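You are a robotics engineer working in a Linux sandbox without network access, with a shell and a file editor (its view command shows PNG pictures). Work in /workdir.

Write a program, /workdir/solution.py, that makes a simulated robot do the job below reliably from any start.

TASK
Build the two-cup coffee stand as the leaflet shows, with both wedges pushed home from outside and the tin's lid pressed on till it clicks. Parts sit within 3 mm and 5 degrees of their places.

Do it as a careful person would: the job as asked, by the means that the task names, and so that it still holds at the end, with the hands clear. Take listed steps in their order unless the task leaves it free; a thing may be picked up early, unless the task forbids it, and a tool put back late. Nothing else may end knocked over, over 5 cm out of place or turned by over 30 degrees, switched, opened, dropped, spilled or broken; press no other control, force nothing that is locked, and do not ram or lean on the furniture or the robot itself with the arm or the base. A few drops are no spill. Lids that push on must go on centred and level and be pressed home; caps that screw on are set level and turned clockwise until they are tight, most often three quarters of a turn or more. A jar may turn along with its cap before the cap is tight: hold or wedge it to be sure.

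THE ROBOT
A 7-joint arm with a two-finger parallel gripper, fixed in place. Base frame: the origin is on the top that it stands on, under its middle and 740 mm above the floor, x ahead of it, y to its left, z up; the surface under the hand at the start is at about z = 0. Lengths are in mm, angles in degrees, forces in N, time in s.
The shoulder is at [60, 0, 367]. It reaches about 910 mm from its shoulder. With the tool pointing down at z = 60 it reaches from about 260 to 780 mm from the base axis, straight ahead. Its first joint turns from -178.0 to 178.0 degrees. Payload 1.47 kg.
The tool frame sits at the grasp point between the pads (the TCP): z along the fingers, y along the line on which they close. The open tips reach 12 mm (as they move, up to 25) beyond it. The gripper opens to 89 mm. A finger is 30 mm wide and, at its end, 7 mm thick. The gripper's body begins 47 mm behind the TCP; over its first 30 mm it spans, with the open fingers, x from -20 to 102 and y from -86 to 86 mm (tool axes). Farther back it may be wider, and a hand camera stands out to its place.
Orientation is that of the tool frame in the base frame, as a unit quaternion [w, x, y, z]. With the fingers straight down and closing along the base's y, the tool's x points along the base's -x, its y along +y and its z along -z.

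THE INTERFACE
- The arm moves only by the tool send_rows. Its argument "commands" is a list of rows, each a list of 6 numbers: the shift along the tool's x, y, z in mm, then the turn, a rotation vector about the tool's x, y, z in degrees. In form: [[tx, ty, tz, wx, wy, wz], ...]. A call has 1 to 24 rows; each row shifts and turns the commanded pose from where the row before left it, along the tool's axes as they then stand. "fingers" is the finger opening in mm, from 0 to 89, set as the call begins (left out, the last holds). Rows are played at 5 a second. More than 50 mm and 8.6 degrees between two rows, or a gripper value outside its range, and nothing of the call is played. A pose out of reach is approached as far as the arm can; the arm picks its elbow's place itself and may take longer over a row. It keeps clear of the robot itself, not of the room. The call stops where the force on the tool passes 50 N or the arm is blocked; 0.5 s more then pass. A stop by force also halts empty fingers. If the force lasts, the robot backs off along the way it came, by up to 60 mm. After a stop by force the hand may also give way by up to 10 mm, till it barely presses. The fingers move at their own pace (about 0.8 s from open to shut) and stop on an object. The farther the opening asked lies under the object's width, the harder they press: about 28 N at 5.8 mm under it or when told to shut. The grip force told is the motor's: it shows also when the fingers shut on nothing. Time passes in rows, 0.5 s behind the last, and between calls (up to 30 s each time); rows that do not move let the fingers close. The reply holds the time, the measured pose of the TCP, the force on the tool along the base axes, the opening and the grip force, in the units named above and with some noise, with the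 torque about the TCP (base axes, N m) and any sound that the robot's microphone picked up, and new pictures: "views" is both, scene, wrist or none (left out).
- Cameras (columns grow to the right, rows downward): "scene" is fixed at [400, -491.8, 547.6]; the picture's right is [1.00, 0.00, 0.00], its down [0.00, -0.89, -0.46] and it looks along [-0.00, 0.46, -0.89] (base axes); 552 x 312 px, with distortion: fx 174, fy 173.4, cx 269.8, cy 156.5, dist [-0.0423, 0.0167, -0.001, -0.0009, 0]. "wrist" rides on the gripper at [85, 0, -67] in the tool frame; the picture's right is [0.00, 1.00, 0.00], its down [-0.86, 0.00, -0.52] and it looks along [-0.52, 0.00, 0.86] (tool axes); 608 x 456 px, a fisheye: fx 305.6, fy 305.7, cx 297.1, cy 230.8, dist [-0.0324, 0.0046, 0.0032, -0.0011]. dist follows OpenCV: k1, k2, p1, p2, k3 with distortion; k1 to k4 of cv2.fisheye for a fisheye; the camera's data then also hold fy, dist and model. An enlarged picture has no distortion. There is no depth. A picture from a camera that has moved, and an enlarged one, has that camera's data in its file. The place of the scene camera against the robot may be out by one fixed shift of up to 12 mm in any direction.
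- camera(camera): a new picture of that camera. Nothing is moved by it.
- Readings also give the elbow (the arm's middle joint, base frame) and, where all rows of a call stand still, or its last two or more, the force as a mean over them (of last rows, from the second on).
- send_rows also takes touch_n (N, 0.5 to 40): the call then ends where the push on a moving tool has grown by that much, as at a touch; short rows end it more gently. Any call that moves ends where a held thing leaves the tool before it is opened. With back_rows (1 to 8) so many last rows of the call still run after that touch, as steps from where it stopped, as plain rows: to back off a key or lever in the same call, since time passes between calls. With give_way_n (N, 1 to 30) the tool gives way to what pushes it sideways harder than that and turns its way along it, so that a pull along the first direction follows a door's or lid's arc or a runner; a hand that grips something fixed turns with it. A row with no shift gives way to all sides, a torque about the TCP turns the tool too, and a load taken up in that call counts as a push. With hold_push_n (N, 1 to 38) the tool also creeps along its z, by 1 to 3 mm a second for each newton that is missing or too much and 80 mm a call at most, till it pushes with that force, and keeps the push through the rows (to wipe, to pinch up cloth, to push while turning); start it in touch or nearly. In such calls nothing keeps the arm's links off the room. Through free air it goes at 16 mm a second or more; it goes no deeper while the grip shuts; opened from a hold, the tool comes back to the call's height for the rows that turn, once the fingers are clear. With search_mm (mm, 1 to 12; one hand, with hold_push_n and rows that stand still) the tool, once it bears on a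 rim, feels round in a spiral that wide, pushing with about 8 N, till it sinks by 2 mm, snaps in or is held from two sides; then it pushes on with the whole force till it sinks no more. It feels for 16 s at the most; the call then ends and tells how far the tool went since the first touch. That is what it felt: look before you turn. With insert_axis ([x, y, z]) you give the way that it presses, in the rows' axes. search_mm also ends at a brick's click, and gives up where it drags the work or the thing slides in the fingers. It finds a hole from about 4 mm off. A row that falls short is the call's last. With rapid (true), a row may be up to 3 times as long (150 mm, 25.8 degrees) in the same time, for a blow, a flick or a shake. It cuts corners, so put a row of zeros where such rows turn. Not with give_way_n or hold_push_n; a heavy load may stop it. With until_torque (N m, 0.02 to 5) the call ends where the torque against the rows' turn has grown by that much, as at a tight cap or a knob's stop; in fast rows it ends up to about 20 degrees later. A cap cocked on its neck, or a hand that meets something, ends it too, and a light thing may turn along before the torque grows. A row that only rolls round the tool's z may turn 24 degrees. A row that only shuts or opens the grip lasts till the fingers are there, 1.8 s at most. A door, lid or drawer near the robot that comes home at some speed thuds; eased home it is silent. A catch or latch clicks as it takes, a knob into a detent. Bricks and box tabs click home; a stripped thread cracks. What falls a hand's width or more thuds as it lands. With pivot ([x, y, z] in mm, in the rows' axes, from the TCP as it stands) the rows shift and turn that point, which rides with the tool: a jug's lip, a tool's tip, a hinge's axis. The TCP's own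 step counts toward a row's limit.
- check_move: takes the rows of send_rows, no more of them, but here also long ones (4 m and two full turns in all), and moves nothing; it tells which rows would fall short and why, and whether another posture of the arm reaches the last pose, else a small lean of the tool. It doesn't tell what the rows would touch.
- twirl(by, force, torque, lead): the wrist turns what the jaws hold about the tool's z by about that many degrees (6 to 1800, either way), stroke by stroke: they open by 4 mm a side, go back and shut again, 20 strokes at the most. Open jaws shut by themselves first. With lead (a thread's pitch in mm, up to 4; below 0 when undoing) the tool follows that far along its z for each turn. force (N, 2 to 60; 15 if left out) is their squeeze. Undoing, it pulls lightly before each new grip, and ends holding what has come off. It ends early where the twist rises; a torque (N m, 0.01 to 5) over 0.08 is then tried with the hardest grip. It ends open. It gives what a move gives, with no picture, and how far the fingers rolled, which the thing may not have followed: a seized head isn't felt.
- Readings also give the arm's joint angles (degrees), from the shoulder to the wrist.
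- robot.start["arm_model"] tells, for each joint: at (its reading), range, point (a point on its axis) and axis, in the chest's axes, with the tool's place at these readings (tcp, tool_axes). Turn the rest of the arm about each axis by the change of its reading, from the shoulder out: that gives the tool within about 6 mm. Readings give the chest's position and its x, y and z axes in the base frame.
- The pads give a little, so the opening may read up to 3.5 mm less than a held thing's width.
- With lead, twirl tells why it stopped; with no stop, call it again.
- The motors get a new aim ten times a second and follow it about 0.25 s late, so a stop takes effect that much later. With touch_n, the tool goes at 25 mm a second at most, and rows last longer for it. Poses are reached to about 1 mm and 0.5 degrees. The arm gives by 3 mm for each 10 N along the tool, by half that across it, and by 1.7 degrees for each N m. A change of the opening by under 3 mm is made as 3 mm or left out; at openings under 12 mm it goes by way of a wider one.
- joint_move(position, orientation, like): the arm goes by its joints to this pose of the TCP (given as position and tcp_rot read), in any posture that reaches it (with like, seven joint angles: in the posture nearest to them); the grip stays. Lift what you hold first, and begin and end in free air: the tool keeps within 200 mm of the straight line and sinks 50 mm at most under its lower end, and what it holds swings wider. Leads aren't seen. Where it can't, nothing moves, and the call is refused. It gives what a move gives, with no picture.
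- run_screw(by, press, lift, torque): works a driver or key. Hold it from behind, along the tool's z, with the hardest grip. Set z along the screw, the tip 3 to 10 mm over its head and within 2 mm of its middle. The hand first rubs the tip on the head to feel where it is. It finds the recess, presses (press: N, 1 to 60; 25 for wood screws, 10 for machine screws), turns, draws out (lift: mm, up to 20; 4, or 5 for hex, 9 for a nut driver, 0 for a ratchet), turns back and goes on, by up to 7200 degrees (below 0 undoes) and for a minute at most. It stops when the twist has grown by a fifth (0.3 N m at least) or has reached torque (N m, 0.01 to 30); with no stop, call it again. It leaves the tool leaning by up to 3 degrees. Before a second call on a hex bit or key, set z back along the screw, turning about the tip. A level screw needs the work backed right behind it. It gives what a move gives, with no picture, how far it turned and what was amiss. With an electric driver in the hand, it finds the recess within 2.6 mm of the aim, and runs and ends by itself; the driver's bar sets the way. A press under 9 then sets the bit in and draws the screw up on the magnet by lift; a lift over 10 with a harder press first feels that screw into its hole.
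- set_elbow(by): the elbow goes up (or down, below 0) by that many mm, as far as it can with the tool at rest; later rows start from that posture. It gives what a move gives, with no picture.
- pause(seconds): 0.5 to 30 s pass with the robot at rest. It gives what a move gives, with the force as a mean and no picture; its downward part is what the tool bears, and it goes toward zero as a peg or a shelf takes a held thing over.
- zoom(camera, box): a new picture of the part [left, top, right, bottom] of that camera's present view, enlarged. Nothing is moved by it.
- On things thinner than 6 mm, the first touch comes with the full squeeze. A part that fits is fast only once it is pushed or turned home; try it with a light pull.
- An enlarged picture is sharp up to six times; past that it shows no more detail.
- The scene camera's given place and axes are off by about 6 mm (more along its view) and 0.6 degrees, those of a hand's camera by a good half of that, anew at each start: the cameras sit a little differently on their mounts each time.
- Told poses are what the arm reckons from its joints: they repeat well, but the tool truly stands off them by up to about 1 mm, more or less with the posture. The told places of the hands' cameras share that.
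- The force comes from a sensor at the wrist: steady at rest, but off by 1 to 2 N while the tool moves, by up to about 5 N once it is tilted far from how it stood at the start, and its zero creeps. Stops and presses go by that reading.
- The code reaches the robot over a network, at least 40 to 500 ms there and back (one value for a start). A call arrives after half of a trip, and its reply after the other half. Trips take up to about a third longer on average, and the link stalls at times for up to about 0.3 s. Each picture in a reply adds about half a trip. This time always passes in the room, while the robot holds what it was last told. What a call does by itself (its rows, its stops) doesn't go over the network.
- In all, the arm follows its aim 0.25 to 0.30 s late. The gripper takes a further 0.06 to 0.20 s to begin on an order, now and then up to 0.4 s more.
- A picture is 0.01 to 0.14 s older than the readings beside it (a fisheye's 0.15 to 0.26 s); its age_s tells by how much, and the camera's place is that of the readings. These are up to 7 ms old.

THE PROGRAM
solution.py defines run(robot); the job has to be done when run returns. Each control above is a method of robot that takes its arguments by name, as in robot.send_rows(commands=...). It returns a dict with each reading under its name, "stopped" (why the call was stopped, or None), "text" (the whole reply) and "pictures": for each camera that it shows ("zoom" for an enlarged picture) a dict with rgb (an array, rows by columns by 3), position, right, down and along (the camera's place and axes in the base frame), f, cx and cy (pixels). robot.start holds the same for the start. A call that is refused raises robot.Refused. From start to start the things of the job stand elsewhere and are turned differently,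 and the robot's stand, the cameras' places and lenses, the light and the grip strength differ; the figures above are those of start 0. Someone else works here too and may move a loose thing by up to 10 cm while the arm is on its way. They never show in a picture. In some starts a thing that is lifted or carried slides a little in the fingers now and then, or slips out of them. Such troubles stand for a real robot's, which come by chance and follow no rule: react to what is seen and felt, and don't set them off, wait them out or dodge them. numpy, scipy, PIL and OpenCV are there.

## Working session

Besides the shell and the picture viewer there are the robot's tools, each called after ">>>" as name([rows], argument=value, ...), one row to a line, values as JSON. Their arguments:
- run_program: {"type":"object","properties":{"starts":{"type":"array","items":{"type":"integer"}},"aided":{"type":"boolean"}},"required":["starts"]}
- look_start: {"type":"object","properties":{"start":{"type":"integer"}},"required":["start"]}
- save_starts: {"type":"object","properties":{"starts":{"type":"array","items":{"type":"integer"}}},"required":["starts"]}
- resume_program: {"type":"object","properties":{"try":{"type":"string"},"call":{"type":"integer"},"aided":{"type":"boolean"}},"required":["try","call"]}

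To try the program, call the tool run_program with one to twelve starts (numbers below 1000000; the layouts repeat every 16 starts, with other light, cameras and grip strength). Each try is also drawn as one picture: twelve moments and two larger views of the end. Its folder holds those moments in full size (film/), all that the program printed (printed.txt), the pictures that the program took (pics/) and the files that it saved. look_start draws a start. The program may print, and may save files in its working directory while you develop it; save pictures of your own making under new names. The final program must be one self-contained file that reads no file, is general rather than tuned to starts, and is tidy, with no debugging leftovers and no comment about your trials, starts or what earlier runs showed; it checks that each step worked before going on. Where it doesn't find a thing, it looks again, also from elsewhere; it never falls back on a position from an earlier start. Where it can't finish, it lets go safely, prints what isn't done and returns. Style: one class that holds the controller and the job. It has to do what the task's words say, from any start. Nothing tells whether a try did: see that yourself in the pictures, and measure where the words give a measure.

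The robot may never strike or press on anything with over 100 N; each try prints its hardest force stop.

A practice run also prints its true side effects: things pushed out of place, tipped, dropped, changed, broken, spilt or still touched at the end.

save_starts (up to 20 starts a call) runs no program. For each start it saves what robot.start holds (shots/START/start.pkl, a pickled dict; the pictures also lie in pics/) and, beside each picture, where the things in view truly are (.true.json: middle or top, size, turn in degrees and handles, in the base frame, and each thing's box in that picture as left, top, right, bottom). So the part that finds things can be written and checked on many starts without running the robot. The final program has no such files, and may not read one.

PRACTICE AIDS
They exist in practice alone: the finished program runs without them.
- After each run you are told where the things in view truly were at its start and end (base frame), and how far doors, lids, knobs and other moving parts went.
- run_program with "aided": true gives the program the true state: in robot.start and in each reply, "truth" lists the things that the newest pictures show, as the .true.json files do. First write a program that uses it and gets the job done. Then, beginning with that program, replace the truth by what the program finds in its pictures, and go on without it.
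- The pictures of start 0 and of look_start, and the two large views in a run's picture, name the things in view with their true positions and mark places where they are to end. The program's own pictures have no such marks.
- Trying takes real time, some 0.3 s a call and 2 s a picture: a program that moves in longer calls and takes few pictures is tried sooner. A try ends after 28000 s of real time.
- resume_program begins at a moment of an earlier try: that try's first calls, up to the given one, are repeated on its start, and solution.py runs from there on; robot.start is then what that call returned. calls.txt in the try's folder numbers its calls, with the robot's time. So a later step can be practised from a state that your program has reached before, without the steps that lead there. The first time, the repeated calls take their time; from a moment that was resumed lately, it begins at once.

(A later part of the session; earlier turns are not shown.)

```bash
cd /workdir && cat src/b_vision.py src/b2_colour.py
```

```text
# ---------------------------------------------------------------- pictures

def camera_pose(picture):
    T = np.eye(4)
    T[:3, :3] = Rotation.from_matrix(np.c_[picture["right"], picture["down"], picture["along"]]).as_matrix()
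    T[:3, 3] = picture["position"]
    return T


def project(lens, camera, points):
    """The pixels of points, through the fisheye or in an enlarged picture."""
    local = (np.asarray(points, float) - camera[:3, 3]) @ camera[:3, :3]
    flat, depth = local[..., :2], local[..., 2:]
    if lens.get("model") == "fisheye":
        angle = np.arctan2(norm(flat, axis=-1, keepdims=True), depth)
        flat = unit(flat) * angle * np.polyval([*lens["dist"][::-1], 1], angle ** 2)
    else:
        flat = flat / np.maximum(depth, 1)
    return flat * [lens["f"], lens.get("fy", lens["f"])] + [lens["cx"], lens["cy"]]


def inside(view, pixels, border=5):
    return ((pixels > border) & (pixels < np.array(view.rgb.shape[1::-1]) - 1 - border)).all(-1)


def sample(image, pixels):
    pixels = pixels.astype(np.float32)
    return cv2.remap(image, pixels[..., 0], pixels[..., 1], cv2.INTER_LINEAR, borderMode=cv2.BORDER_REPLICATE)


def outline(shape, T, view, blockers):
    """The edge points of a shape that the view shows, and the directions across and along the edges."""
    eye = apply(inv(T), view.camera[:3, 3])
    sight = unit(eye - shape.points)
    facing, other = (sight * shape.face).sum(1), (sight * shape.other_face).sum(1)
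    crease = (facing > 0) & (other > 0) & ((shape.face * shape.other_face).sum(1) < 0.6)
    across = np.cross(shape.along, sight)
    seen = np.flatnonzero(np.where(shape.rim, facing > 0.05, (facing * other < 0) | crease)
                          & (norm(across, axis=1) > 0.2) & (apply(T, shape.points)[:, 2] > -0.5)
                          & inside(view, project(view.lens, view.camera, apply(T, shape.points))))
    for planes in shape.planes:
        seen = seen[~hidden(shape.points[seen], eye, planes, -0.15)]
    for blocker, B, margin in blockers:
        points, eye = apply(inv(B) @ T, shape.points[seen]), apply(inv(B), view.camera[:3, 3])
        near = np.flatnonzero(norm(np.cross(unit(points - eye), blocker.middle - eye), axis=1) < blocker.radius + margin)
        covered = np.zeros(len(seen), bool)
        for planes in blocker.planes if len(near) else ():
            covered[near] |= hidden(points[near], eye, planes, margin)
        seen = seen[~covered]
    return shape.points[seen], unit(across[seen]), shape.along[seen]


def edge_offsets(view, points, across, along, doubt):
    """How far across each edge point the likeliest edge of the picture lies, and how clear that is."""
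    step = 0.1
    offsets = np.arange(-2.5 * doubt - 0.5, 2.5 * doubt + 0.51, step)
    lines = points[:, None] + offsets[:, None] * across[:, None]
    colours = np.mean([sample(view.log, project(view.lens, view.camera, lines + side * along[:, None]))
                       for side in (-0.5, 0, 0.5)], axis=0)
    blur = max(0.12, 0.7 * np.median(norm(points - view.camera[:3, 3], axis=1)) / view.lens["f"]) / step
    slope = gaussian_filter1d(colours, blur, axis=1, order=1) * blur * 2.5
    light = slope.mean(2)
    strength = np.sqrt(light ** 2 + 3 * ((slope - light[..., None]) ** 2).sum(2))
    middle = strength[:, 1:-1]
    peak = (middle > strength[:, :-2]) & (middle >= strength[:, 2:]) & (middle > 0.025)
    score = peak * middle / (middle + 0.1) * np.exp(-0.5 * (offsets[1:-1] / doubt) ** 2)
    best = score.argmax(1) + 1
    before, top, after = (strength[np.arange(len(best)), best + i] for i in (-1, 0, 1))
    between_steps = np.clip(0.5 * (before - after) / (before - 2 * top + after - 1e-9), -0.5, 0.5)
    return offsets[best] + step * between_steps, score.max(1)


def edge_maps(view, pixel_size):
    """For eight directions, how clear an edge runs across it near each pixel; and the maps' scale."""
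    scale = min(1.0, pixel_size / 0.5)
    image = cv2.GaussianBlur(cv2.resize(view.log, None, fx=scale, fy=scale, interpolation=cv2.INTER_AREA), (0, 0), 0.8)
    light = image.mean(2, keepdims=True)
    image = np.dstack([light, 1.7 * (image - light)])
    dx, dy = cv2.Sobel(image, -1, 1, 0) / 3, cv2.Sobel(image, -1, 0, 1) / 3
    slopes = [norm(np.float32(np.cos(a)) * dx + np.float32(np.sin(a)) * dy, axis=2) for a in np.arange(8) * np.pi / 8]
    maps = []
    for i in range(8):
        strength = np.maximum(slopes[i] - slopes[(i + 4) % 8] - 0.015, 0)
        maps.append(cv2.GaussianBlur(cv2.dilate(strength / (strength + 0.07), np.ones((3, 3))), (0, 0), 1))
    return np.array(maps), scale


# ---------------------------------------------------------------- colours

def grid(xs, ys, z):
    return np.array([(x, y, z) for x in xs for y in ys], float)


def border(x0, x1, y0, y1, z):
    return np.vstack([grid(np.linspace(x0, x1, 2 + int(x1 - x0) // 10), (y0, y1), z),
                      grid((x0, x1), np.linspace(y0, y1, 2 + int(y1 - y0) // 10), z)])


def discs(radii, z, middles=((0, 0),)):
    return np.vstack([ring(radius, z, x, y, 24) for radius in radii for x, y in middles])


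CELL = 2.5
CELLS = np.stack(np.meshgrid(np.arange(-150, 750, CELL), np.arange(-900, 700, CELL), indexing="ij"), -1)
RESTS_AT = {"base": BASE_TOP, "full parts rack": 12, "full sock rack": 110}
SOCK_HOLES = ((0, -43), (0, 43))

# How a kind looks from above: a colour, how much it counts for or against the kind, and level points to test it at.
LOOKS = {
    "base": [("red", 0.5, border(-63, 63, -160, 160, BASE_TOP)), ("red", 0.4, border(-30, 0, -120, 120, BASE_TOP)),
             ("red", -0.8, border(-72, 72, -170, 170, BASE_TOP)),
             ("dark", 0.2, grid((14, 22, 30), (-68, -62, 132, 138), BASE_TOP))],
    "board": [("red", 1, border(-53, 53, -125, 125, 14)), ("red", -0.7, border(-63, 63, -135, 135, 14)),
              ("red", -0.5, discs((10, 20), 14, ((-15.5, -45), (-15.5, 45))))],
    "dish": [("white", 1, discs((10, 20, 27), 8)), ("white", -1, discs((41,), 8))],
    "cup": [("blue", 0.7, discs((26.5,), 57)), ("blue", 0.4, grid((-35, -40, -45), (0,), 44)),
            ("blue", -0.6, discs((8, 16), 57)), ("blue", -0.3, grid((-39, -45), (-9, 9), 44))],
    "tin": [("red", 1, discs((25.5,), 61)), ("red", -1, discs((8, 16), 61)), ("red", -0.3, discs((34,), 61))],
    "lid": [("yellow", 1, discs((8, 16, 24), 10)), ("yellow", -1, discs((34,), 10))],
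    "collar": [("yellow", 1, discs((26.5,), 21)), ("yellow", -1, discs((7, 14), 21)), ("yellow", -0.5, discs((36,), 21))],
    "wedge": [("yellow", 0.6, grid(range(2, 33, 5), (-2, 2), 8)), ("yellow", 0.4, grid((-12, -4), (-4, 4), 21)),
              ("yellow", -1.5, border(-24, 43, -15, 15, 10))],
    "full parts rack": [("green", 0.6, grid((0,), range(-120, 121, 10), 55)),
                        ("green", -0.4, grid((-14, 14), range(-120, 121, 10), 55)),
                        ("green", -0.3, grid((0,), (-140, -134, 134, 140), 55)),
                        ("yellow", 0.3, grid((70,), range(-70, -9, 10), 55)), ("yellow", 0.2, border(15, 95, -135, -5, 21))],
    "full sock rack": [("white", 0.6, discs((23,), 114, SOCK_HOLES)), ("white", -0.6, discs((8, 34), 114, SOCK_HOLES)),
                       ("yellow", 0.3, border(-30, 30, -95, 95, 110)),
                       ("yellow", 0.2, grid(range(-75, -44, 6), (-43, 43), 119))],
}


def colour_maps(rgb):
    """How much each pixel of a whole picture has of each colour, judged against the table's grey."""
    image = np.log(rgb.astype(np.float32) + 8)
    middle = image[20:300:4, 100:-100:4].reshape(-1, 3)
    greyest = middle[np.ptp(middle, axis=1) - 0.3 * np.minimum(middle[:, 1], 4.6) < -1.05]
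    image -= np.median(greyest if len(greyest) else middle, axis=0)
    light = image[..., 1]
    red, blue = image[..., 0] - light, image[..., 2] - light
    hue, strength = np.degrees(np.arctan2(blue, red)), np.hypot(red, blue)

    def rising(value, low, high):
        return np.clip((value - low) / (high - low), 0, 1)

    def tint(middle, width, full):
        return np.exp(-(wrap(hue - middle) / width) ** 4) * rising(strength, 0.4 * full, full)

    return {"red": tint(-12, 25, 0.35), "yellow": tint(-65, 20, 0.3), "blue": tint(110, 40, 0.18),
            "green": tint(-165, 30, 0.3), "dark": rising(-light, 0.9, 1.4),
            "white": tint(-30, 45, 0.045) * rising(light, -0.05, 0.15) * rising(-strength, -0.32, -0.22)}


def open_pixels(view, things):
    """Where a whole picture shows neither the hand nor one of the things."""
    def paint_out(shape, T):
        for piece in shape.pieces:
            pixels = project(view.lens, view.camera, apply(T, piece))
            cv2.fillConvexPoly(mask, cv2.convexHull(pixels.round().astype(np.int32)), 0)

    mask = np.zeros(view.rgb.shape[:2], np.float32)
    cv2.circle(mask, (round(view.lens["cx"]), round(view.lens["cy"])), round(0.96 * view.lens["f"]), 1, -1)
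    paint_out(hand_shape(round(view.width), False), view.tool)
    mask = cv2.erode(mask, np.ones((15, 15)))
    for thing in things:
        paint_out(thing.shape, thing.T)
    return mask


def colour_layer(views, masks, colour, z):
    """How much of a colour the views show at a height over each cell of the table; steep views count most."""
    points, total, weights = np.dstack([CELLS, np.full(CELLS.shape[:2], z)]), 0, 0
    for view, mask in zip(views, masks):
        pixels = project(view.lens, view.camera, points)
        weight = sample(mask, pixels) * inside(view, pixels, 2) * unit(view.camera[:3, 3] - points)[..., 2] ** 6
        total, weights = total + weight * sample(view.colours[colour], pixels), weights + weight
    return (total / (weights + 0.01)).astype(np.float32)


def likely_poses(kind, views, known):
    """Where whole pictures show the colours of a kind, apart from the known things; the likeliest pose first."""
    masks = [open_pixels(view, known) for view in views]
    looks = [(colour_layer(views, masks, colour, points[0, 2]), weight, points) for colour, weight, points in LOOKS[kind]]
    half = int(max(norm(points[:, :2], axis=1).max() for _, _, points in looks) / CELL) + 1

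    def score_map(yaw):
        scores = 0
        for layer, weight, points in looks:
            kernel = np.zeros((2 * half + 1, 2 * half + 1), np.float32)
            cells = np.round(apply(pose(yaw=yaw), points)[:, :2] / CELL).astype(int) + half
            np.add.at(kernel, tuple(cells.T), weight / len(points))
            scores = scores + cv2.filter2D(layer, -1, kernel, borderType=cv2.BORDER_CONSTANT)
        return scores

    def misfit(place):
        T = pose(*(place[:2] - CELLS[0, 0]), yaw=place[2])
        return -sum(weight * sample(layer, apply(T, points)[None, :, 1::-1] / CELL).mean() for layer, weight, points in looks)

    best, yaws = np.zeros((2, *CELLS.shape[:2]))
    for yaw in (0,) if kind in ROUND else range(0, 360, 6 if half > 40 else 12):
        scores = score_map(yaw)
        yaws[scores > best] = yaw
        best = np.maximum(best, scores)
    for _ in range(4):
        cell = np.unravel_index(best.argmax(), best.shape)
        if best[cell] < 0.45:
            return
        place = np.r_[CELLS[cell], yaws[cell]]
        best[norm(CELLS - place[:2], axis=2) < 0.7 * CELL * half] = 0
        place = minimize(misfit, place, method="Nelder-Mead",
                         options={"initial_simplex": place + 2 * np.eye(4, 3, -1), "xatol": 0.2, "fatol": 1e-3}).x
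        yield pose(*place[:2], RESTS_AT.get(kind, 0), place[2])
```

```bash
cd /workdir && cat src/c_class.py
```

```text
class CoffeeStand:
    """The controller and the job."""

    def __init__(self, robot):
        self.robot = robot
        model = robot.start["arm_model"]
        chest = np.array(robot.start["chest position"], float)
        self.arm = Record(axes=unit(np.array(model["axis"], float)), points=np.array(model["point"]) + chest,
                          at=np.array(model["at"]), limits=np.array(model["range"]), tool=pose(*(model["tcp"] + chest)))
        self.arm.tool[:3, :3] = Rotation.from_matrix(np.array(model["tool_axes"]).T).as_matrix()
        self.sounds = []
        self.note(robot.start)
        self.aim = self.tool
        self.fisheye = robot.start["pictures"]["wrist"]
        self.mounts = [inv(self.tool) @ camera_pose(self.fisheye)]
        self.camera_error = np.zeros(6)
        self.things = [self.thing("robot", pose())]
        self.base = None
        self.clutter = 260
        self.held = None

    @staticmethod
    def thing(kind, T, loose=False):
        return Record(kind=kind, shape=SHAPES[kind], T=T, loose=loose, place=None)

    # ------------------------------------------------------------ the arm's reach

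    def forward(self, joints):
        """The tool's pose at these joint angles, and a point on each joint's axis and its direction."""
        T, points, axes = np.eye(4), [], []
        turns = Rotation.from_rotvec(self.arm.axes * (joints - self.arm.at)[:, None], degrees=True).as_matrix()
        for axis, point, turn in zip(self.arm.axes, self.arm.points, turns):
            points.append(apply(T, point))
            axes.append(T[:3, :3] @ axis)
            link = np.eye(4)
            link[:3, :3], link[:3, 3] = turn, point - turn @ point
            T = T @ link
        return T @ self.arm.tool, np.array(points), np.array(axes)

    def posture(self, T):
        """Joint angles for a pose, with the elbow up and room left at every joint; None where there are none."""
        low, high = self.arm.limits.T
        wrist = apply(T, [0, 0, -247]) - SHOULDER
        bearing = np.degrees(np.arctan2(wrist[1], wrist[0]))
        joints = np.array([bearing, 0, 0, 125, 0, 45, wrap(bearing + 90 - yaw_of(T @ pose(yaw=90)) + 180)])
        joints = np.clip(joints, low + 10, high - 10)
        for _ in range(40):
            tool, points, axes = self.forward(joints)
            error = np.r_[T[:3, 3] - tool[:3, 3], 3.5 * untwist(T @ inv(tool))[3:]]
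            jacobian = np.radians(np.vstack([np.cross(axes, tool[:3, 3] - points).T, 200 * axes.T]))
            wish = np.array([*joints[:2], 0, *joints[3:6], np.clip(joints[6], low[6] + 25, high[6] - 25)])
            weight = np.where(wish != joints, 0.01, 0)
            step = np.linalg.solve(jacobian.T @ jacobian + np.diag(weight + 0.004),
                                   jacobian.T @ error + weight * (wish - joints))
            joints = np.clip(joints + step * min(1, 20 / np.abs(step).max()), low, high)
            if np.abs(step).max() < 0.2:
                break
        roomy = (np.minimum(joints - low, high - joints) > [10, 10, 10, 6, 60, 10, 12]).all()
        unfolded = norm((points[5] - SHOULDER)[:2]) > 145 and joints[3] > 44
        return joints if roomy and unfolded and norm(error) < 2 else None

    def within_reach(self, T):
        """The pose, moved to or from the shoulder as far as the arm needs."""
        outward = unit((T[:3, 3] - SHOULDER) * [1, 1, 0])
        if norm((T[:3, 3] - SHOULDER)[:2]) > 450:
            outward = -outward
        for way in range(0, 200, 15):
            if self.posture(shifted(T, way * outward)) is not None:
                return shifted(T, way * outward)
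        return None

    def room(self, shape, T, others, enough=25):
        """The least gap between a shape and the other things."""
        for other in others:
            enough = gap(shape, T, other.shape, other.T, enough)
        return enough

    def others(self, *parts):
        return [thing for thing in self.things if not any(thing is part for part in parts)]

    # ------------------------------------------------------------ moves

    def note(self, reply):
        w, x, y, z = reply["tcp_rot"]
        self.tool = pose(*reply["position"])
        self.tool[:3, :3] = Rotation.from_quat([x, y, z, w]).as_matrix()
        self.width = reply["gripper_width"]
        self.force = np.array(reply["force"], float)
        self.reply = reply
        self.sounds.append(reply.get("heard"))

    def send(self, rows, **options):
        self.note(self.robot.send_rows(commands=rows, **options))
        self.carry_along()

    def carry_along(self):
        """Keeps the held part's pose up to date, and notices when it has left the fingers."""
        if self.held:
            self.held.part.T = self.tool @ self.held.T
            if self.width < self.held.width - max(2.5, 0.3 * self.held.width):
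                part, self.held, self.aim = self.held.part, None, self.tool
                raise RuntimeError(f"the {part.kind} slipped out of the fingers")

    def move(self, goal, touch=None, pace=40):
        """Moves straight to the goal, with touch only till the push has grown by so much. True if it got there."""
        start, rows = self.aim, rows_along(self.aim, goal, pace) + [[0.0] * 6]
        for first in range(0, len(rows), 24):
            self.send(rows[first:first + 24], **({"touch_n": touch} if touch else {}))
            if self.reply["stopped"] or norm(self.tool[:3, 3] - goal[:3, 3]) > 6 and first + 24 >= len(rows):
                way = goal[:3, 3] - start[:3, 3]
                self.aim = between(start, goal, np.clip((self.tool - start)[:3, 3] @ way / (way @ way + 1e-9), 0, 1))
                if norm((self.aim - self.tool)[:3, 3]) > 3:
                    self.aim = self.tool
                return False
        self.aim = goal
        return True

    def go(self, goal, touch=None, pace=40):
        """A move through what should be free air."""
        start = self.aim
        if not self.move(goal, touch, pace):
            reason = self.reply["stopped"] or "out of reach"
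            self.move(shifted(self.aim, 15 * unit((start - goal)[:3, 3])))
            raise RuntimeError(f"a move ended early: {reason}")

    def feasible(self, rows):
        return "fall short" not in self.robot.check_move(commands=rows)["text"]

    def fingers(self, opening):
        self.send([[0.0] * 6] * 2, fingers=float(np.clip(opening, 0, 89)))

    def hang(self, T):
        """How far the hand and what it holds reach below the TCP."""
        points = hand_shape(20).corners
        if self.held:
            points = np.vstack([points, apply(self.held.T, self.held.part.shape.corners)])
        return T[2, 3] - apply(T, points)[:, 2].min()

    def travel(self, goal):
        """Goes to a pose in free air, over everything that stands near the way."""
        start, way = self.aim[:2, 3], (goal - self.aim)[:2, 3]
        height = self.clutter
        for thing in self.others(self.things[0], self.held and self.held.part):
            middle = apply(thing.T, thing.shape.middle)[:2]
            nearest = start + way * np.clip((middle - start) @ way / (way @ way + 1e-9), 0, 1)
            if norm(middle - nearest) < 170 + thing.shape.radius:
                height = max(height, apply(thing.T, thing.shape.corners)[:, 2].max())
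        height += 35 + max(self.hang(self.aim), self.hang(goal))
        up, over = (self.within_reach(raised(T, max(0, height - T[2, 3]))) for T in (self.aim, goal))
        if over is None:
            raise RuntimeError("a pose is out of reach")
        if up is not None and up[2, 3] > self.aim[2, 3] + 1:
            self.go(up)
        self.swing(over)
        if norm(over - goal) > 0.01:
            self.go(goal)

    def swing(self, goal, tries=2):
        """Goes by the joints; where the arm finds no way, in two halves."""
        x, y, z, w = Rotation.from_matrix(goal[:3, :3]).as_quat()
        joints = self.posture(goal)
        if joints is None:
            raise RuntimeError("a pose is out of reach")
        try:
            self.note(self.robot.joint_move(position=goal[:3, 3].tolist(), orientation=[w, x, y, z], like=joints.tolist()))
        except self.robot.Refused as refusal:
            if norm((goal - self.aim)[:3, 3]) < 250 and self.feasible(rows_along(self.aim, goal, 150)):
                self.go(goal, pace=30)
                return
            if not tries:
                raise RuntimeError(f"the arm finds no way: {refusal}") from None
            half = self.forward((joints + self.reply["joint angles"]) / 2)[0]
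            half = self.within_reach(raised(half, max(0, min(goal[2, 3], self.aim[2, 3]) - half[2, 3])))
            if half is not None:
                self.swing(half, tries - 1)
            self.swing(goal, tries - 1)
            return
        self.aim = self.tool if self.reply["stopped"] else goal
        self.carry_along()
        if self.reply["stopped"]:
            raise RuntimeError(f"a move ended early: {self.reply['stopped']}")

    # ------------------------------------------------------------ looking

    def mount(self):
        """Where the camera is told to be on the tool."""
        return twist(np.mean([untwist(mount) for mount in self.mounts], axis=0))

    def snap(self, centre=None, radius=None):
        """A picture of the wrist camera: the whole, or enlarged to show so much round a point."""
        if centre is None:
            picture = self.robot.camera(camera="wrist")["pictures"]["wrist"]
        else:
            camera = self.tool @ self.mount() @ twist(self.camera_error)
            height, width = self.fisheye["rgb"].shape[:2]
            half = np.clip(self.fisheye["f"] * np.arctan(radius / norm(centre - camera[:3, 3])), 30, 200)
            u, v = np.clip(project(self.fisheye, camera, centre), half, [width - 1 - half, height - 1 - half])
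            corners = [int(u - half), int(v - half), int(u + half), int(v + half)]
            picture = self.robot.zoom(camera="wrist", box=corners)["pictures"]["zoom"]
        told = camera_pose(picture)
        return Record(lens=picture, rgb=picture["rgb"], log=np.log(picture["rgb"].astype(np.float32) + 25), told=told,
                      camera=told @ twist(self.camera_error), tool=self.tool, width=self.width)

    def close_up(self, part, margin=8):
        return self.snap(apply(part.T, part.shape.middle), part.shape.radius + margin)

    def viewpoint(self, point, yaw, lean, distance):
        """The tool's pose that shows a point from so far, a little over the picture's middle."""
        T = pointing_down(yaw, lean)
        sight = (T @ self.mount())[:3, :3] @ [0, -0.17, 0.985]
        return shifted(T, point - distance * sight - apply(T, self.mount()[:3, 3]))

    def overlook(self, point, side=0):
        """Takes the camera high over a point of the table, with side more from one side."""
        offset = point - SHOULDER
        bearing, reach = np.degrees(np.arctan2(offset[1], offset[0])), norm(offset[:2])
        lean = np.interp(reach, [150, 450, 800], [10, -15, -40]) if not side else np.interp(reach, [500, 800], [0, -20])
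        goal = self.viewpoint(point, bearing + 180 + side, lean, 330)
        goal = self.within_reach(raised(goal, max(0, 285 - goal[2, 3])))
        if goal is None:
            raise RuntimeError("a viewpoint is out of reach")
        self.travel(goal)

    def blockers(self, part, view):
        hand = hand_shape(round(view.width + (2 if self.held else 0)), False)
        return [(hand, view.tool, 1.5)] + [(other.shape, other.T, 0.7) for other in self.others(part)[1:]]

    def fit(self, part, T, views, frame, spread, doubts=(1.5, 1, 0.7, 0.5, 0.35, 0.3), calibrate=False):
        """Moves a pose till the part's edges lie on those of the views; gives it and the share of edges that do.

        The pose changes in the axes of frame, in each of its six ways by about spread at most.
        """
        start, change, error = T, np.zeros(6), self.camera_error.copy()
        stiffness = 1 / np.maximum(np.r_[spread, np.array([8, 8, 8, 1, 1, 1]) * calibrate], 1e-4) ** 2
        for turn, doubt in enumerate(doubts):
            if turn % 3 == 0:
                outlines = [outline(part.shape, T, view, self.blockers(part, view)) for view in views]
            slopes, offsets, weights = [], [], []
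            for view, (points, across, along) in zip(views, outlines):
                if len(points) < 12:
                    continue
                points, across, along = apply(T, points), across @ T[:3, :3].T, along @ T[:3, :3].T
                offset, weight = edge_offsets(view, points, across, along, doubt)
                slopes.append(np.hstack([sign * lever @ about[:3, :3] for sign, about in ((1, frame), (-1, view.camera))
                                         for lever in (across, np.radians(np.cross(points - about[:3, 3], across)))]))
                offsets.append(offset)
                weights.append(weight * 400 / len(points))
            if not slopes:
                return start, 0.0
            slopes, offsets, weights = np.vstack(slopes), np.concatenate(offsets), np.concatenate(weights)
            step = np.zeros(12)
            for _ in range(4):
                trust = weights / (1 + ((offsets - slopes @ step) / (0.5 * doubt)) ** 2)
                step = np.linalg.solve(slopes.T @ (slopes * trust[:, None]) + np.diag(stiffness),
                                       slopes.T @ (trust * offsets) - stiffness * np.r_[change, error * calibrate])
            change += step[:6]
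            T = frame @ twist(change) @ inv(frame) @ start
            if calibrate:
                self.camera_error = error = error + step[6:]
                for view in views:
                    view.camera = view.told @ twist(error)
        return T, np.mean((np.abs(offsets - slopes @ step) < 0.4) & (weights > 0))

    def search(self, part, view, frame, reach, turns):
        """The likeliest few poses of a part that may have shifted in frame's xy plane and turned about its z."""
        distance = norm(apply(part.T, part.shape.middle) - view.camera[:3, 3])
        maps, scale = edge_maps(view, distance / view.lens["f"])
        steps = np.arange(-reach, reach + 0.1, 1.0)
        shifts = np.stack(np.meshgrid(steps, steps), -1).reshape(-1, 2)
        found = []
        for turn in turns:
            T = frame @ pose(yaw=turn) @ inv(frame) @ part.T
            points, across, _ = outline(part.shape, T, view, self.blockers(part, view))
            if len(points) < 12:
                continue
            every = 1 + len(points) // 200
            points, across = apply(T, points[::every]), across[::every] @ T[:3, :3].T
            pixels = project(view.lens, view.camera, points)
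            normal, by_x, by_y = (project(view.lens, view.camera, points + way) - pixels
                                  for way in (across, frame[:3, 0], frame[:3, 1]))
            direction = np.round(np.arctan2(normal[:, 1], normal[:, 0]) * 8 / np.pi).astype(int) % 8
            moved = (pixels + 0.5 + shifts[:, None, :1] * by_x + shifts[:, None, 1:] * by_y) * scale
            u, v = np.moveaxis(np.clip(moved, 0, np.array(maps.shape[:0:-1]) - 1).astype(int), -1, 0)
            scores = maps[direction, v, u].mean(1) - 0.04 * norm(shifts, axis=1) / reach
            for rank in range(2):
                best = scores.argmax()
                found.append((scores[best] - 0.03 * rank, shifted(T, frame[:3, :2] @ shifts[best])))
                scores[norm(shifts - shifts[best], axis=1) < 2.5] = -1
        return [T for _, T in sorted(found, key=lambda pair: -pair[0])[:3 + len(turns)]]

    def measure(self, part, view, reach=5, turns=(0,), spread=(3, 3, 0, 0, 0, 3), frame=None, least=0.45):
        """Updates a part's pose from a view. False if its edges are not there."""
        frame = pose(*apply(part.T, part.shape.middle)) if frame is None else frame
        starts = [part.T] + (self.search(part, view, frame, reach, turns) if reach else [])
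        fits = [self.fit(part, T, [view], frame, spread) for T in starts]
        T, share = max(fits, key=lambda fit: fit[1] + 0.02 * (fit is fits[0]))
        self.last_fit = Record(T=T, share=share)
        if share < least:
            return False
        part.T = T
        return True

    def calibrate(self):
        """Finds how the camera truly sits on the hand, from views of the base all round."""
        base, views = self.base, []
        offset = base.T[:3, 3] - SHOULDER
        bearing = np.degrees(np.arctan2(offset[1], offset[0]))
        for side, lean, distance in ((-125, -20, 330), (-50, 0, 350), (15, 20, 380), (115, -15, 340)):
            goal = self.within_reach(self.viewpoint(base.T[:3, 3], bearing + 180 + side, lean, distance))
            if goal is None:
                continue
            self.travel(goal)
            views += [self.snap(apply(base.T, [0, y, 0]), 112) for y in (-80, 80)]
            self.mounts.append(inv(self.tool) @ views[-1].told)
        best = Record(share=0, T=base.T, error=np.zeros(6))
        for start in (pose(), pose(), pose(4, 4), pose(-4, -4), pose(4, -4), pose(-4, 4)):
            T, share = self.fit(base, best.T @ start, views, best.T, (20, 20, 0.2, 0, 0, 5),
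                                (5, 5, 4, 3, 3, 2, 2, 1.5, 1, 1, 0.7, 0.5, 0.4, 0.3, 0.3), calibrate=True)
            if share > best.share + 0.01:
                best = Record(share=share, T=pose(*T[:2, 3], BASE_TOP, yaw_of(T)), error=self.camera_error)
        self.last_fit = best
        base.T, self.camera_error = best.T, best.error * (best.share > 0.6)
        return best.share > 0.6

    # ------------------------------------------------------------ finding

    def scan(self, points, side=0):
        """Whole pictures from over these points of the table."""
        views = []
        self.fingers(89)
        for point in points:
            self.overlook(np.r_[point, 0], side)
            views.append(self.snap())
            views[-1].colours = colour_maps(views[-1].rgb)
        return views

    def confirm(self, part, side=0):
        """Looks from above whether a part is about where it is thought to be, and measures it."""
        if part is self.base and len(self.mounts) == 1:
            return self.calibrate()
        self.overlook(apply(part.T, part.shape.middle), side)
        turns = np.array(TURNS.get(part.kind, (0, 1.5, -1.5)))
        turns = np.r_[turns, turns + 180] if part.kind == "wedge" else turns
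        return self.measure(part, self.close_up(part, 22), reach=12, turns=turns, least=0.45 if part.kind in RACKS else 0.6)

    def locate(self, part, views):
        """Finds a part in whole pictures by its colours, and makes sure of it by its edges."""
        was = part.T
        for view in views:
            view.camera = view.told @ twist(self.camera_error)
        for part.T in likely_poses(part.kind, views, self.others(part)[1:]):
            if self.confirm(part):
                return True
        part.T = was
        return False

    def find(self, part, views):
        """Finds a part in the views, or else all over the table from other sides."""
        if not (self.locate(part, views) or any(self.locate(part, self.scan(SCAN, side)) for side in (60, -60))):
            raise RuntimeError(f"the {part.kind} is nowhere to be seen")

    def find_again(self, part):
        """Finds a part that does not show where it was."""
        last = part.T[:2, 3]
        for side in (0, 60, -60):
            if part.kind in LOOKS and self.locate(part, self.scan([last], side)) or self.confirm(part, side):
                return
        if part.kind not in LOOKS:
            raise RuntimeError(f"the {part.kind} is nowhere to be seen")
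        self.find(part, self.scan(SCAN))

    def survey(self):
        """Finds the base, the two racks with what they hold, and the loose parts."""
        def discover(kind):
            part = self.thing(kind, pose(z=-1000), loose=kind not in RESTS_AT)
            self.things.append(part)
            self.base = self.base or part
            self.find(part, views)

        views = self.scan(SCAN)
        discover("base")
        for name, held in RACKS.items():
            discover(name)
            rack = self.things.pop()
            self.things += [self.thing(kind, rack.T @ place) for kind, place in held]
        self.clutter = 120
        for kind in ("board", "lid", "tin", "cup", "cup", "dish", "dish", "collar", "collar", "wedge", "wedge"):
            discover(kind)
        self.map_table()
```

```bash
cd /workdir && cat src/d_job.py
```

```text
    # ------------------------------------------------------------ planning

    def hover(self, T):
        """The pose from which the hand comes down to T."""
        return self.within_reach(T @ pose(z=-85))

    def grip_room(self, grip, T, others, opening=None):
        """The room that the hand has at the tool pose T and on its way there; below 0 where it cannot get there."""
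        opened, shut = hand_shape(opening or grip.opening), hand_shape(grip.width)
        if apply(T, shut.corners)[:, 2].min() < 1 or apply(T, opened.pieces[-3])[:, 2].min() < 8:
            return -1
        if self.posture(T) is None or self.posture(T @ pose(z=-25)) is None or self.hover(T) is None:
            return -1
        room = self.room(opened, T, others)
        for shape, at in ((shut, T), (opened, T @ pose(z=-25)), (opened, self.hover(T))):
            if room > 0:
                room = self.room(shape, at, others, room)
        return room

    def strain(self, T):
        """A cost for a wrist that is wound far round."""
        return max(0, abs(self.posture(T)[6]) - 60) / 25

    def spins(self, part, grip):
        """The turn about its own axis that a part is best put in with, or None if the hand has no room there."""
        options = []
        for spin in range(0, 360, 30) if part.kind in ROUND else (0,):
            T = self.base.T @ part.place @ pose(yaw=spin) @ grip.T
            over = raised(T, 60)
            if part.kind == "wedge":
                T, over = (shifted(at, -back * (self.base.T @ part.place)[:3, 0]) for at, back in ((T, 18), (over, 50)))
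            room = self.grip_room(grip, T, self.others(part), grip.width + 6)
            if room > 0.3 and self.posture(over) is not None:
                options.append((self.strain(T) - min(room, 12), spin))
        return min(options)[1] if options else None

    def choose_grip(self, part, refused, to_place=True):
        """The best grip for a part where it lies now."""
        best, least = None, np.inf
        for number, grip in enumerate(grips_for(part.kind)):
            if grip.cost >= least:
                break
            if number in refused:
                continue
            room = self.grip_room(grip, part.T @ grip.T, self.others(part))
            if room < 1:
                continue
            cost = grip.cost + 2 * max(0, 10 - room) + self.strain(part.T @ grip.T)
            if cost < least:
                grip.number = number
                grip.spin = self.spins(part, grip) if grip.final and to_place else None
                cost += 30 * (grip.final and to_place and grip.spin is None)
            if cost < least:
                best, least = grip, cost
        if best is None:
            raise RuntimeError(f"the hand has no room to take the {part.kind}")
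        return best

    def free_spot(self, part, grip):
        """A pose on the table, near the part, where it can be put with this grip and taken again with a final one."""
        others = self.others(part)
        to_come = others + [self.thing(kind, self.base.T @ place) for kind, place in STEPS]
        dragged = part.kind == "board"
        spots = np.stack(np.meshgrid(np.arange(-300, 700, 20), np.arange(-800, 800, 20)), -1).reshape(-1, 2)
        spots = spots[(depth_outside(np.c_[spots, 0 * spots[:, 0]], self.table if dragged else self.field) < 0)
                      & (norm(spots - SHOULDER[:2], axis=1) > (230 if dragged else 400))
                      & (norm(spots - SHOULDER[:2], axis=1) < 620)]
        spots = spots[np.argsort(norm(spots - part.T[:2, 3], axis=1))]
        finals = [final for final in grips_for(part.kind) if final.final and not final.lean]
        turns = (0, 10, -10, 20, -20) if dragged else sorted(range(-150, 181, 30), key=abs)
        for wanted in (8, 3) if dragged else (45, 25, 12):
            for spot in spots:
                for turn in turns:
                    T = pose(*spot, 0, yaw_of(part.T) + turn)
                    if self.room(part.shape, T, to_come, wanted) < wanted:
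                        if dragged:
                            continue
                        break
                    if dragged and min(self.room(part.shape, between(part.T, T, share), others) for share in (.3, .6)) < 2:
                        continue
                    if (self.grip_room(grip, T @ grip.T, others) > min(wanted, 10) - 2
                            and any(self.grip_room(final, T @ final.T, to_come) > min(wanted, 20) - 2 for final in finals)):
                        return T
        raise RuntimeError(f"there is no free spot for the {part.kind}")

    # ------------------------------------------------------------ taking

    def pick(self, part, to_place=True):
        """Takes a part and lifts it clear; gives the grip."""
        refused = set()
        for _ in range(6):
            grip = self.choose_grip(part, refused, to_place)
            planned = part.T
            self.fingers(grip.opening)
            self.travel(self.hover(part.T @ grip.T))
            if not self.measure(part, self.close_up(part, 14), reach=8, turns=TURNS.get(part.kind, (0,))):
                self.find_again(part)
                continue
            if norm((part.T - planned)[:3, 3]) > 6:
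                continue
            T = part.T @ grip.T
            rows = rows_along(self.aim, T @ pose(z=-25), 20) + rows_along(T @ pose(z=-25), T, 13)
            if not self.feasible(rows):
                refused.add(grip.number)
                continue
            hover = self.aim
            if self.move(T @ pose(z=-25), touch=4) and self.move(T, touch=4) and self.grasp(part, grip):
                return grip
            self.fingers(grip.opening)
            self.move(self.aim @ pose(z=-25))
            self.move(hover)
        raise RuntimeError(f"the {part.kind} could not be taken")

    def grasp(self, part, grip):
        """Shuts the fingers on the part if it is still between them."""
        planned = part.T
        if not self.measure(part, self.close_up(part), reach=0, spread=(1, 1, 0, 0, 0, 1)):
            return False
        if norm((part.T - planned)[:3, 3]) > 2.5:
            return False
        self.fingers(0)
        if not grip.width - 5.5 < self.width < grip.width + 2.5:
            return False
        in_hand = inv(self.tool) @ part.T
        in_hand[1, 3] -= (in_hand @ grip.T)[1, 3]
        self.held = Record(part=part, T=in_hand, width=self.width, grip=grip, origin=part.T)
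        return True

    def lift(self, part):
        """Draws the held part out of where it stands and backs away with it."""
        height = 12 if part.loose else {"sock": 100, "upright": 26, "rail": 20}.get(part.kind, 26)
        part.loose = True
        self.go(raised(self.aim, height), pace=8)
        self.go(self.hover(self.aim) if self.held.grip.lean > 0 else self.within_reach(raised(self.aim, 60)), pace=25)

    def measure_held(self):
        """Measures how the part sits in the fingers, where it may have slid or swung between the pads."""
        part, grip = self.held.part, self.held.grip
        pads = self.tool @ pose(z=tip_reach(grip.width) - 8, roll=90)
        view, spread = self.close_up(part, 12), (2, 2, 0.3, 0.3, 0.3, 2)
        if not (self.measure(part, view, 5, (0, -3, 3), spread, pads, least=0.75)
                or self.measure(part, view, 14, range(-21, 22, 3), spread, pads)):
            raise RuntimeError(f"the {part.kind} is not seen in the fingers")
        self.held.T = inv(self.tool) @ part.T

    def release(self):
        """Lets go, and takes the hand back along the fingers."""
        grip, self.held = self.held.grip, None
        self.fingers(grip.width + 7)
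        self.go(self.aim @ pose(z=-25), pace=12)
        self.fingers(grip.opening)
        self.go(self.within_reach(self.aim @ pose(z=-55)))

    def fetch(self, part, grip):
        """Sets the part just taken down at a free spot."""
        spot = self.free_spot(part, grip)
        goal = spot @ inv(self.held.T)
        if part.kind == "board":
            self.go(raised(goal, 0.5), pace=8)
        else:
            self.lift(part)
            self.travel(self.hover(goal))
            self.measure_held()
            goal = spot @ inv(self.held.T)
            self.go(goal @ pose(z=-25), touch=4)
            self.go(raised(goal, 4), touch=4)
            self.move(raised(goal, -0.5), touch=3, pace=1.5)
        self.release()
        part.T = pose(*part.T[:2, 3], 0, yaw_of(part.T))

    # ------------------------------------------------------------ putting in

    def placed(self, kind, near):
        """The parts of a kind that are on the stand, the nearest to a pose first."""
        parts = [thing for thing in self.things if thing.kind == kind and thing.place is not None]
        return sorted(parts, key=lambda part: norm((part.place - near)[:3, 3]))

    def seat_of(self, part):
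        """Where a part has to go, measured on what it goes into."""
        kind, nominal = part.kind, self.base.T @ part.place
        if kind in ("rail", "board"):
            return nominal
        holder = {"cup": "dish", "lid": "tin", "wedge": "upright", "crest": "board", "collar": "board",
                  "sock": "collar"}.get(kind)
        if holder is None:
            self.measure(self.base, self.snap(nominal[:3, 3], 85), reach=0, spread=(1, 1, 0, 0, 0, 0.1), frame=nominal)
            return self.base.T @ part.place
        holder = self.placed(holder, part.place)[0]
        self.measure(holder, self.snap(nominal[:3, 3], 60), reach=0, spread=(1, 1, 0, 0, 0, 0.1), frame=nominal)
        seat = holder.T @ inv(holder.place) @ part.place
        return shifted(nominal, (seat - nominal)[:3, 3]) if holder.kind in ROUND else seat

    def put(self, part):
        """Carries the held part to its seat, feels it in and presses it home."""
        fit, spin = FITS[part.kind], pose(yaw=self.held.grip.spin)
        seat = self.base.T @ part.place @ spin
        self.travel(raised(seat, fit.depth + 45) @ inv(self.held.T))
        self.measure_held()
        self.go(raised(seat, fit.depth + 14) @ inv(self.held.T), touch=4)
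        seat = self.seat_of(part) @ spin
        self.measure_held()
        self.sounds = []
        self.feel_in(part, seat)
        self.press(fit.push)
        self.release()
        part.T = seat

    def seated(self, part):
        """Looks whether a part sits in its place."""
        seat = part.T
        if not self.measure(part, self.close_up(part), reach=8, spread=(2, 2, 1, 1, 1, 2)):
            return False
        off = untwist(inv(seat) @ part.T)
        self.report(part, off)
        return True

    def feel_in(self, part, seat):
        """Lowers the held part; where it catches on a rim, lifts it a little and tries beside that."""
        fit = FITS[part.kind]
        goal, level, steps = seat @ inv(self.held.T), fit.depth, (9, 6, 4, 2)
        for beside in SEARCH:
            for height in steps:
                self.go(raised(goal, level + height), touch=6)
                miss = apply(seat, [*beside, fit.lead]) - apply(part.T, [0, 0, fit.lead])
                goal = shifted(goal, 0.6 * miss * [1, 1, 0])
            self.move(raised(goal, -2), touch=4, pace=2 if level < 20 else 3.5)
            level, steps = (part.T - seat)[2, 3], (2.5, 1.5)
            if level < fit.inside:
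                return
        raise RuntimeError(f"the {part.kind} does not go in")

    def press(self, push):
        """Presses down till the push has grown by so much."""
        self.move(raised(self.aim, -0.6 * push - 8), touch=push, pace=1 + push / 30)

    def put_wedge(self, part):
        """Slides the held wedge's tip into its hole, as far as it goes freely."""
        seat = self.base.T @ part.place
        self.travel(seat @ pose(-46, 0, 50) @ inv(self.held.T))
        self.measure_held()
        self.go(seat @ pose(-46, 0, 12) @ inv(self.held.T), touch=4)
        seat = self.seat_of(part)
        self.measure_held()
        for beside in (0, 1.5, -1.5, 3, -3):
            self.go(seat @ pose(-43, beside, 1.2) @ inv(self.held.T), touch=4)
            self.move(seat @ pose(-24, beside, 1.2) @ inv(self.held.T), touch=3, pace=2.5)
            if (inv(seat) @ part.T)[0, 3] > -27:
                break
        else:
            raise RuntimeError("the wedge does not go in")
        self.release()
        part.T = seat @ pose(-24)
        self.measure(part, self.close_up(part), reach=8, spread=(2, 1, 1, 1, 1, 2))
        self.squeeze_home(part, seat)

    def squeeze_home(self, part, seat):
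        """Squeezes a wedge home against its tenon, since a plain push would slide the whole stand.

        The hand leans, so that the outer finger pushes low on the head while the inner one clears the wedge's tip.
        """
        def astride(opening, lean, slack=0):
            sine, cosine = np.sin(np.radians(lean)), np.cos(np.radians(lean))
            height = max(4, 14 - opening * sine)
            outer_tip = pose(18 + slack - (opening - (23.5 - height) * sine) / cosine, 0, height, pitch=-lean)
            return seat @ outer_tip @ pose(opening / 2) @ attitude @ pose(z=-tip_reach(opening))

        def squeeze(lean, home):
            widths, under = [np.inf] * 3, 7
            while self.width > home + 0.8 and widths[-3] - self.width > 0.7:
                widths.append(self.width)
                goal = astride(max(self.width - 3.5, home), lean)
                self.send(rows_along(self.aim, goal, 40) + [[0.0] * 6], fingers=self.width - under)
                self.aim, under = goal, min(12, under + 2 * (widths[-1] - self.width < 1.5))

        attitude = pointing_down(yaw_of(inv(seat) @ self.aim) + 180)
        self.fingers(80)
        self.go(raised(astride(80, 11, 4), 30))
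        self.go(astride(80, 11, 4), touch=4)
        self.go(astride(80, 11, 1))
        for _ in range(3):
            squeeze(11, 36.5)
            self.fingers(self.width + 6)
            self.go(astride(self.width, 0, 2))
            squeeze(0, 34)
            self.fingers(0)
            home = self.width < 34.8
            self.fingers(self.width + 12)
            if home:
                break
            self.go(astride(self.width, 11, 2))
        self.go(raised(self.aim, 65))
        part.T = seat

    # ------------------------------------------------------------ the job

    def install(self, kind, place):
        """Takes the nearest part of a kind to its place, and tries again till it is seen to sit there."""
        parts = [thing for thing in self.things if thing.kind == kind and thing.place is None]
        part = min(parts, key=lambda thing: norm((thing.T - self.base.T @ place)[:2, 3]))
        part.place = place
        for _ in range(8):
            try:
                if not self.held:
                    grip = self.pick(part)
                    if grip.spin is None:
                        self.fetch(part, grip)
                        continue
                    self.lift(part)
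                (self.put_wedge if kind == "wedge" else self.put)(part)
                if self.seated(part):
                    return
            except RuntimeError as trouble:
                self.recover(part, trouble)
        raise RuntimeError(f"the {kind} is not in its place")

    def recover(self, part, trouble):
        """Backs away after a trouble, and looks for the part if it is no longer in the hand."""
        print(f"Trying again, since {trouble}.")
        self.aim = self.tool
        self.move(self.within_reach(raised(self.aim, 40)), touch=15)
        if not self.held:
            self.find_again(part)

    def clear_wedges(self):
        """Takes the wedges away from where the growing stand would leave the hand no room."""
        for wedge in [thing for thing in self.things if thing.kind == "wedge"]:
            self.fetch(wedge, self.pick(wedge, to_place=False))

    def build(self):
        self.survey()
        for number, (kind, place) in enumerate(STEPS):
            if number == 2:
                self.clear_wedges()
            self.install(kind, place)

    def map_table(self):
        """Notes where there is known to be table: among all the things, and among the loose small ones."""
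        self.table, self.field = (
            np.insert(ConvexHull(np.vstack([ring(40, 0, *thing.T[:2, 3], 8)[:, :2] for thing in things])).equations, 2, 0, 1)
            for things in (self.things[1:], [thing for thing in self.things if thing.loose and thing.kind != "board"]))
```

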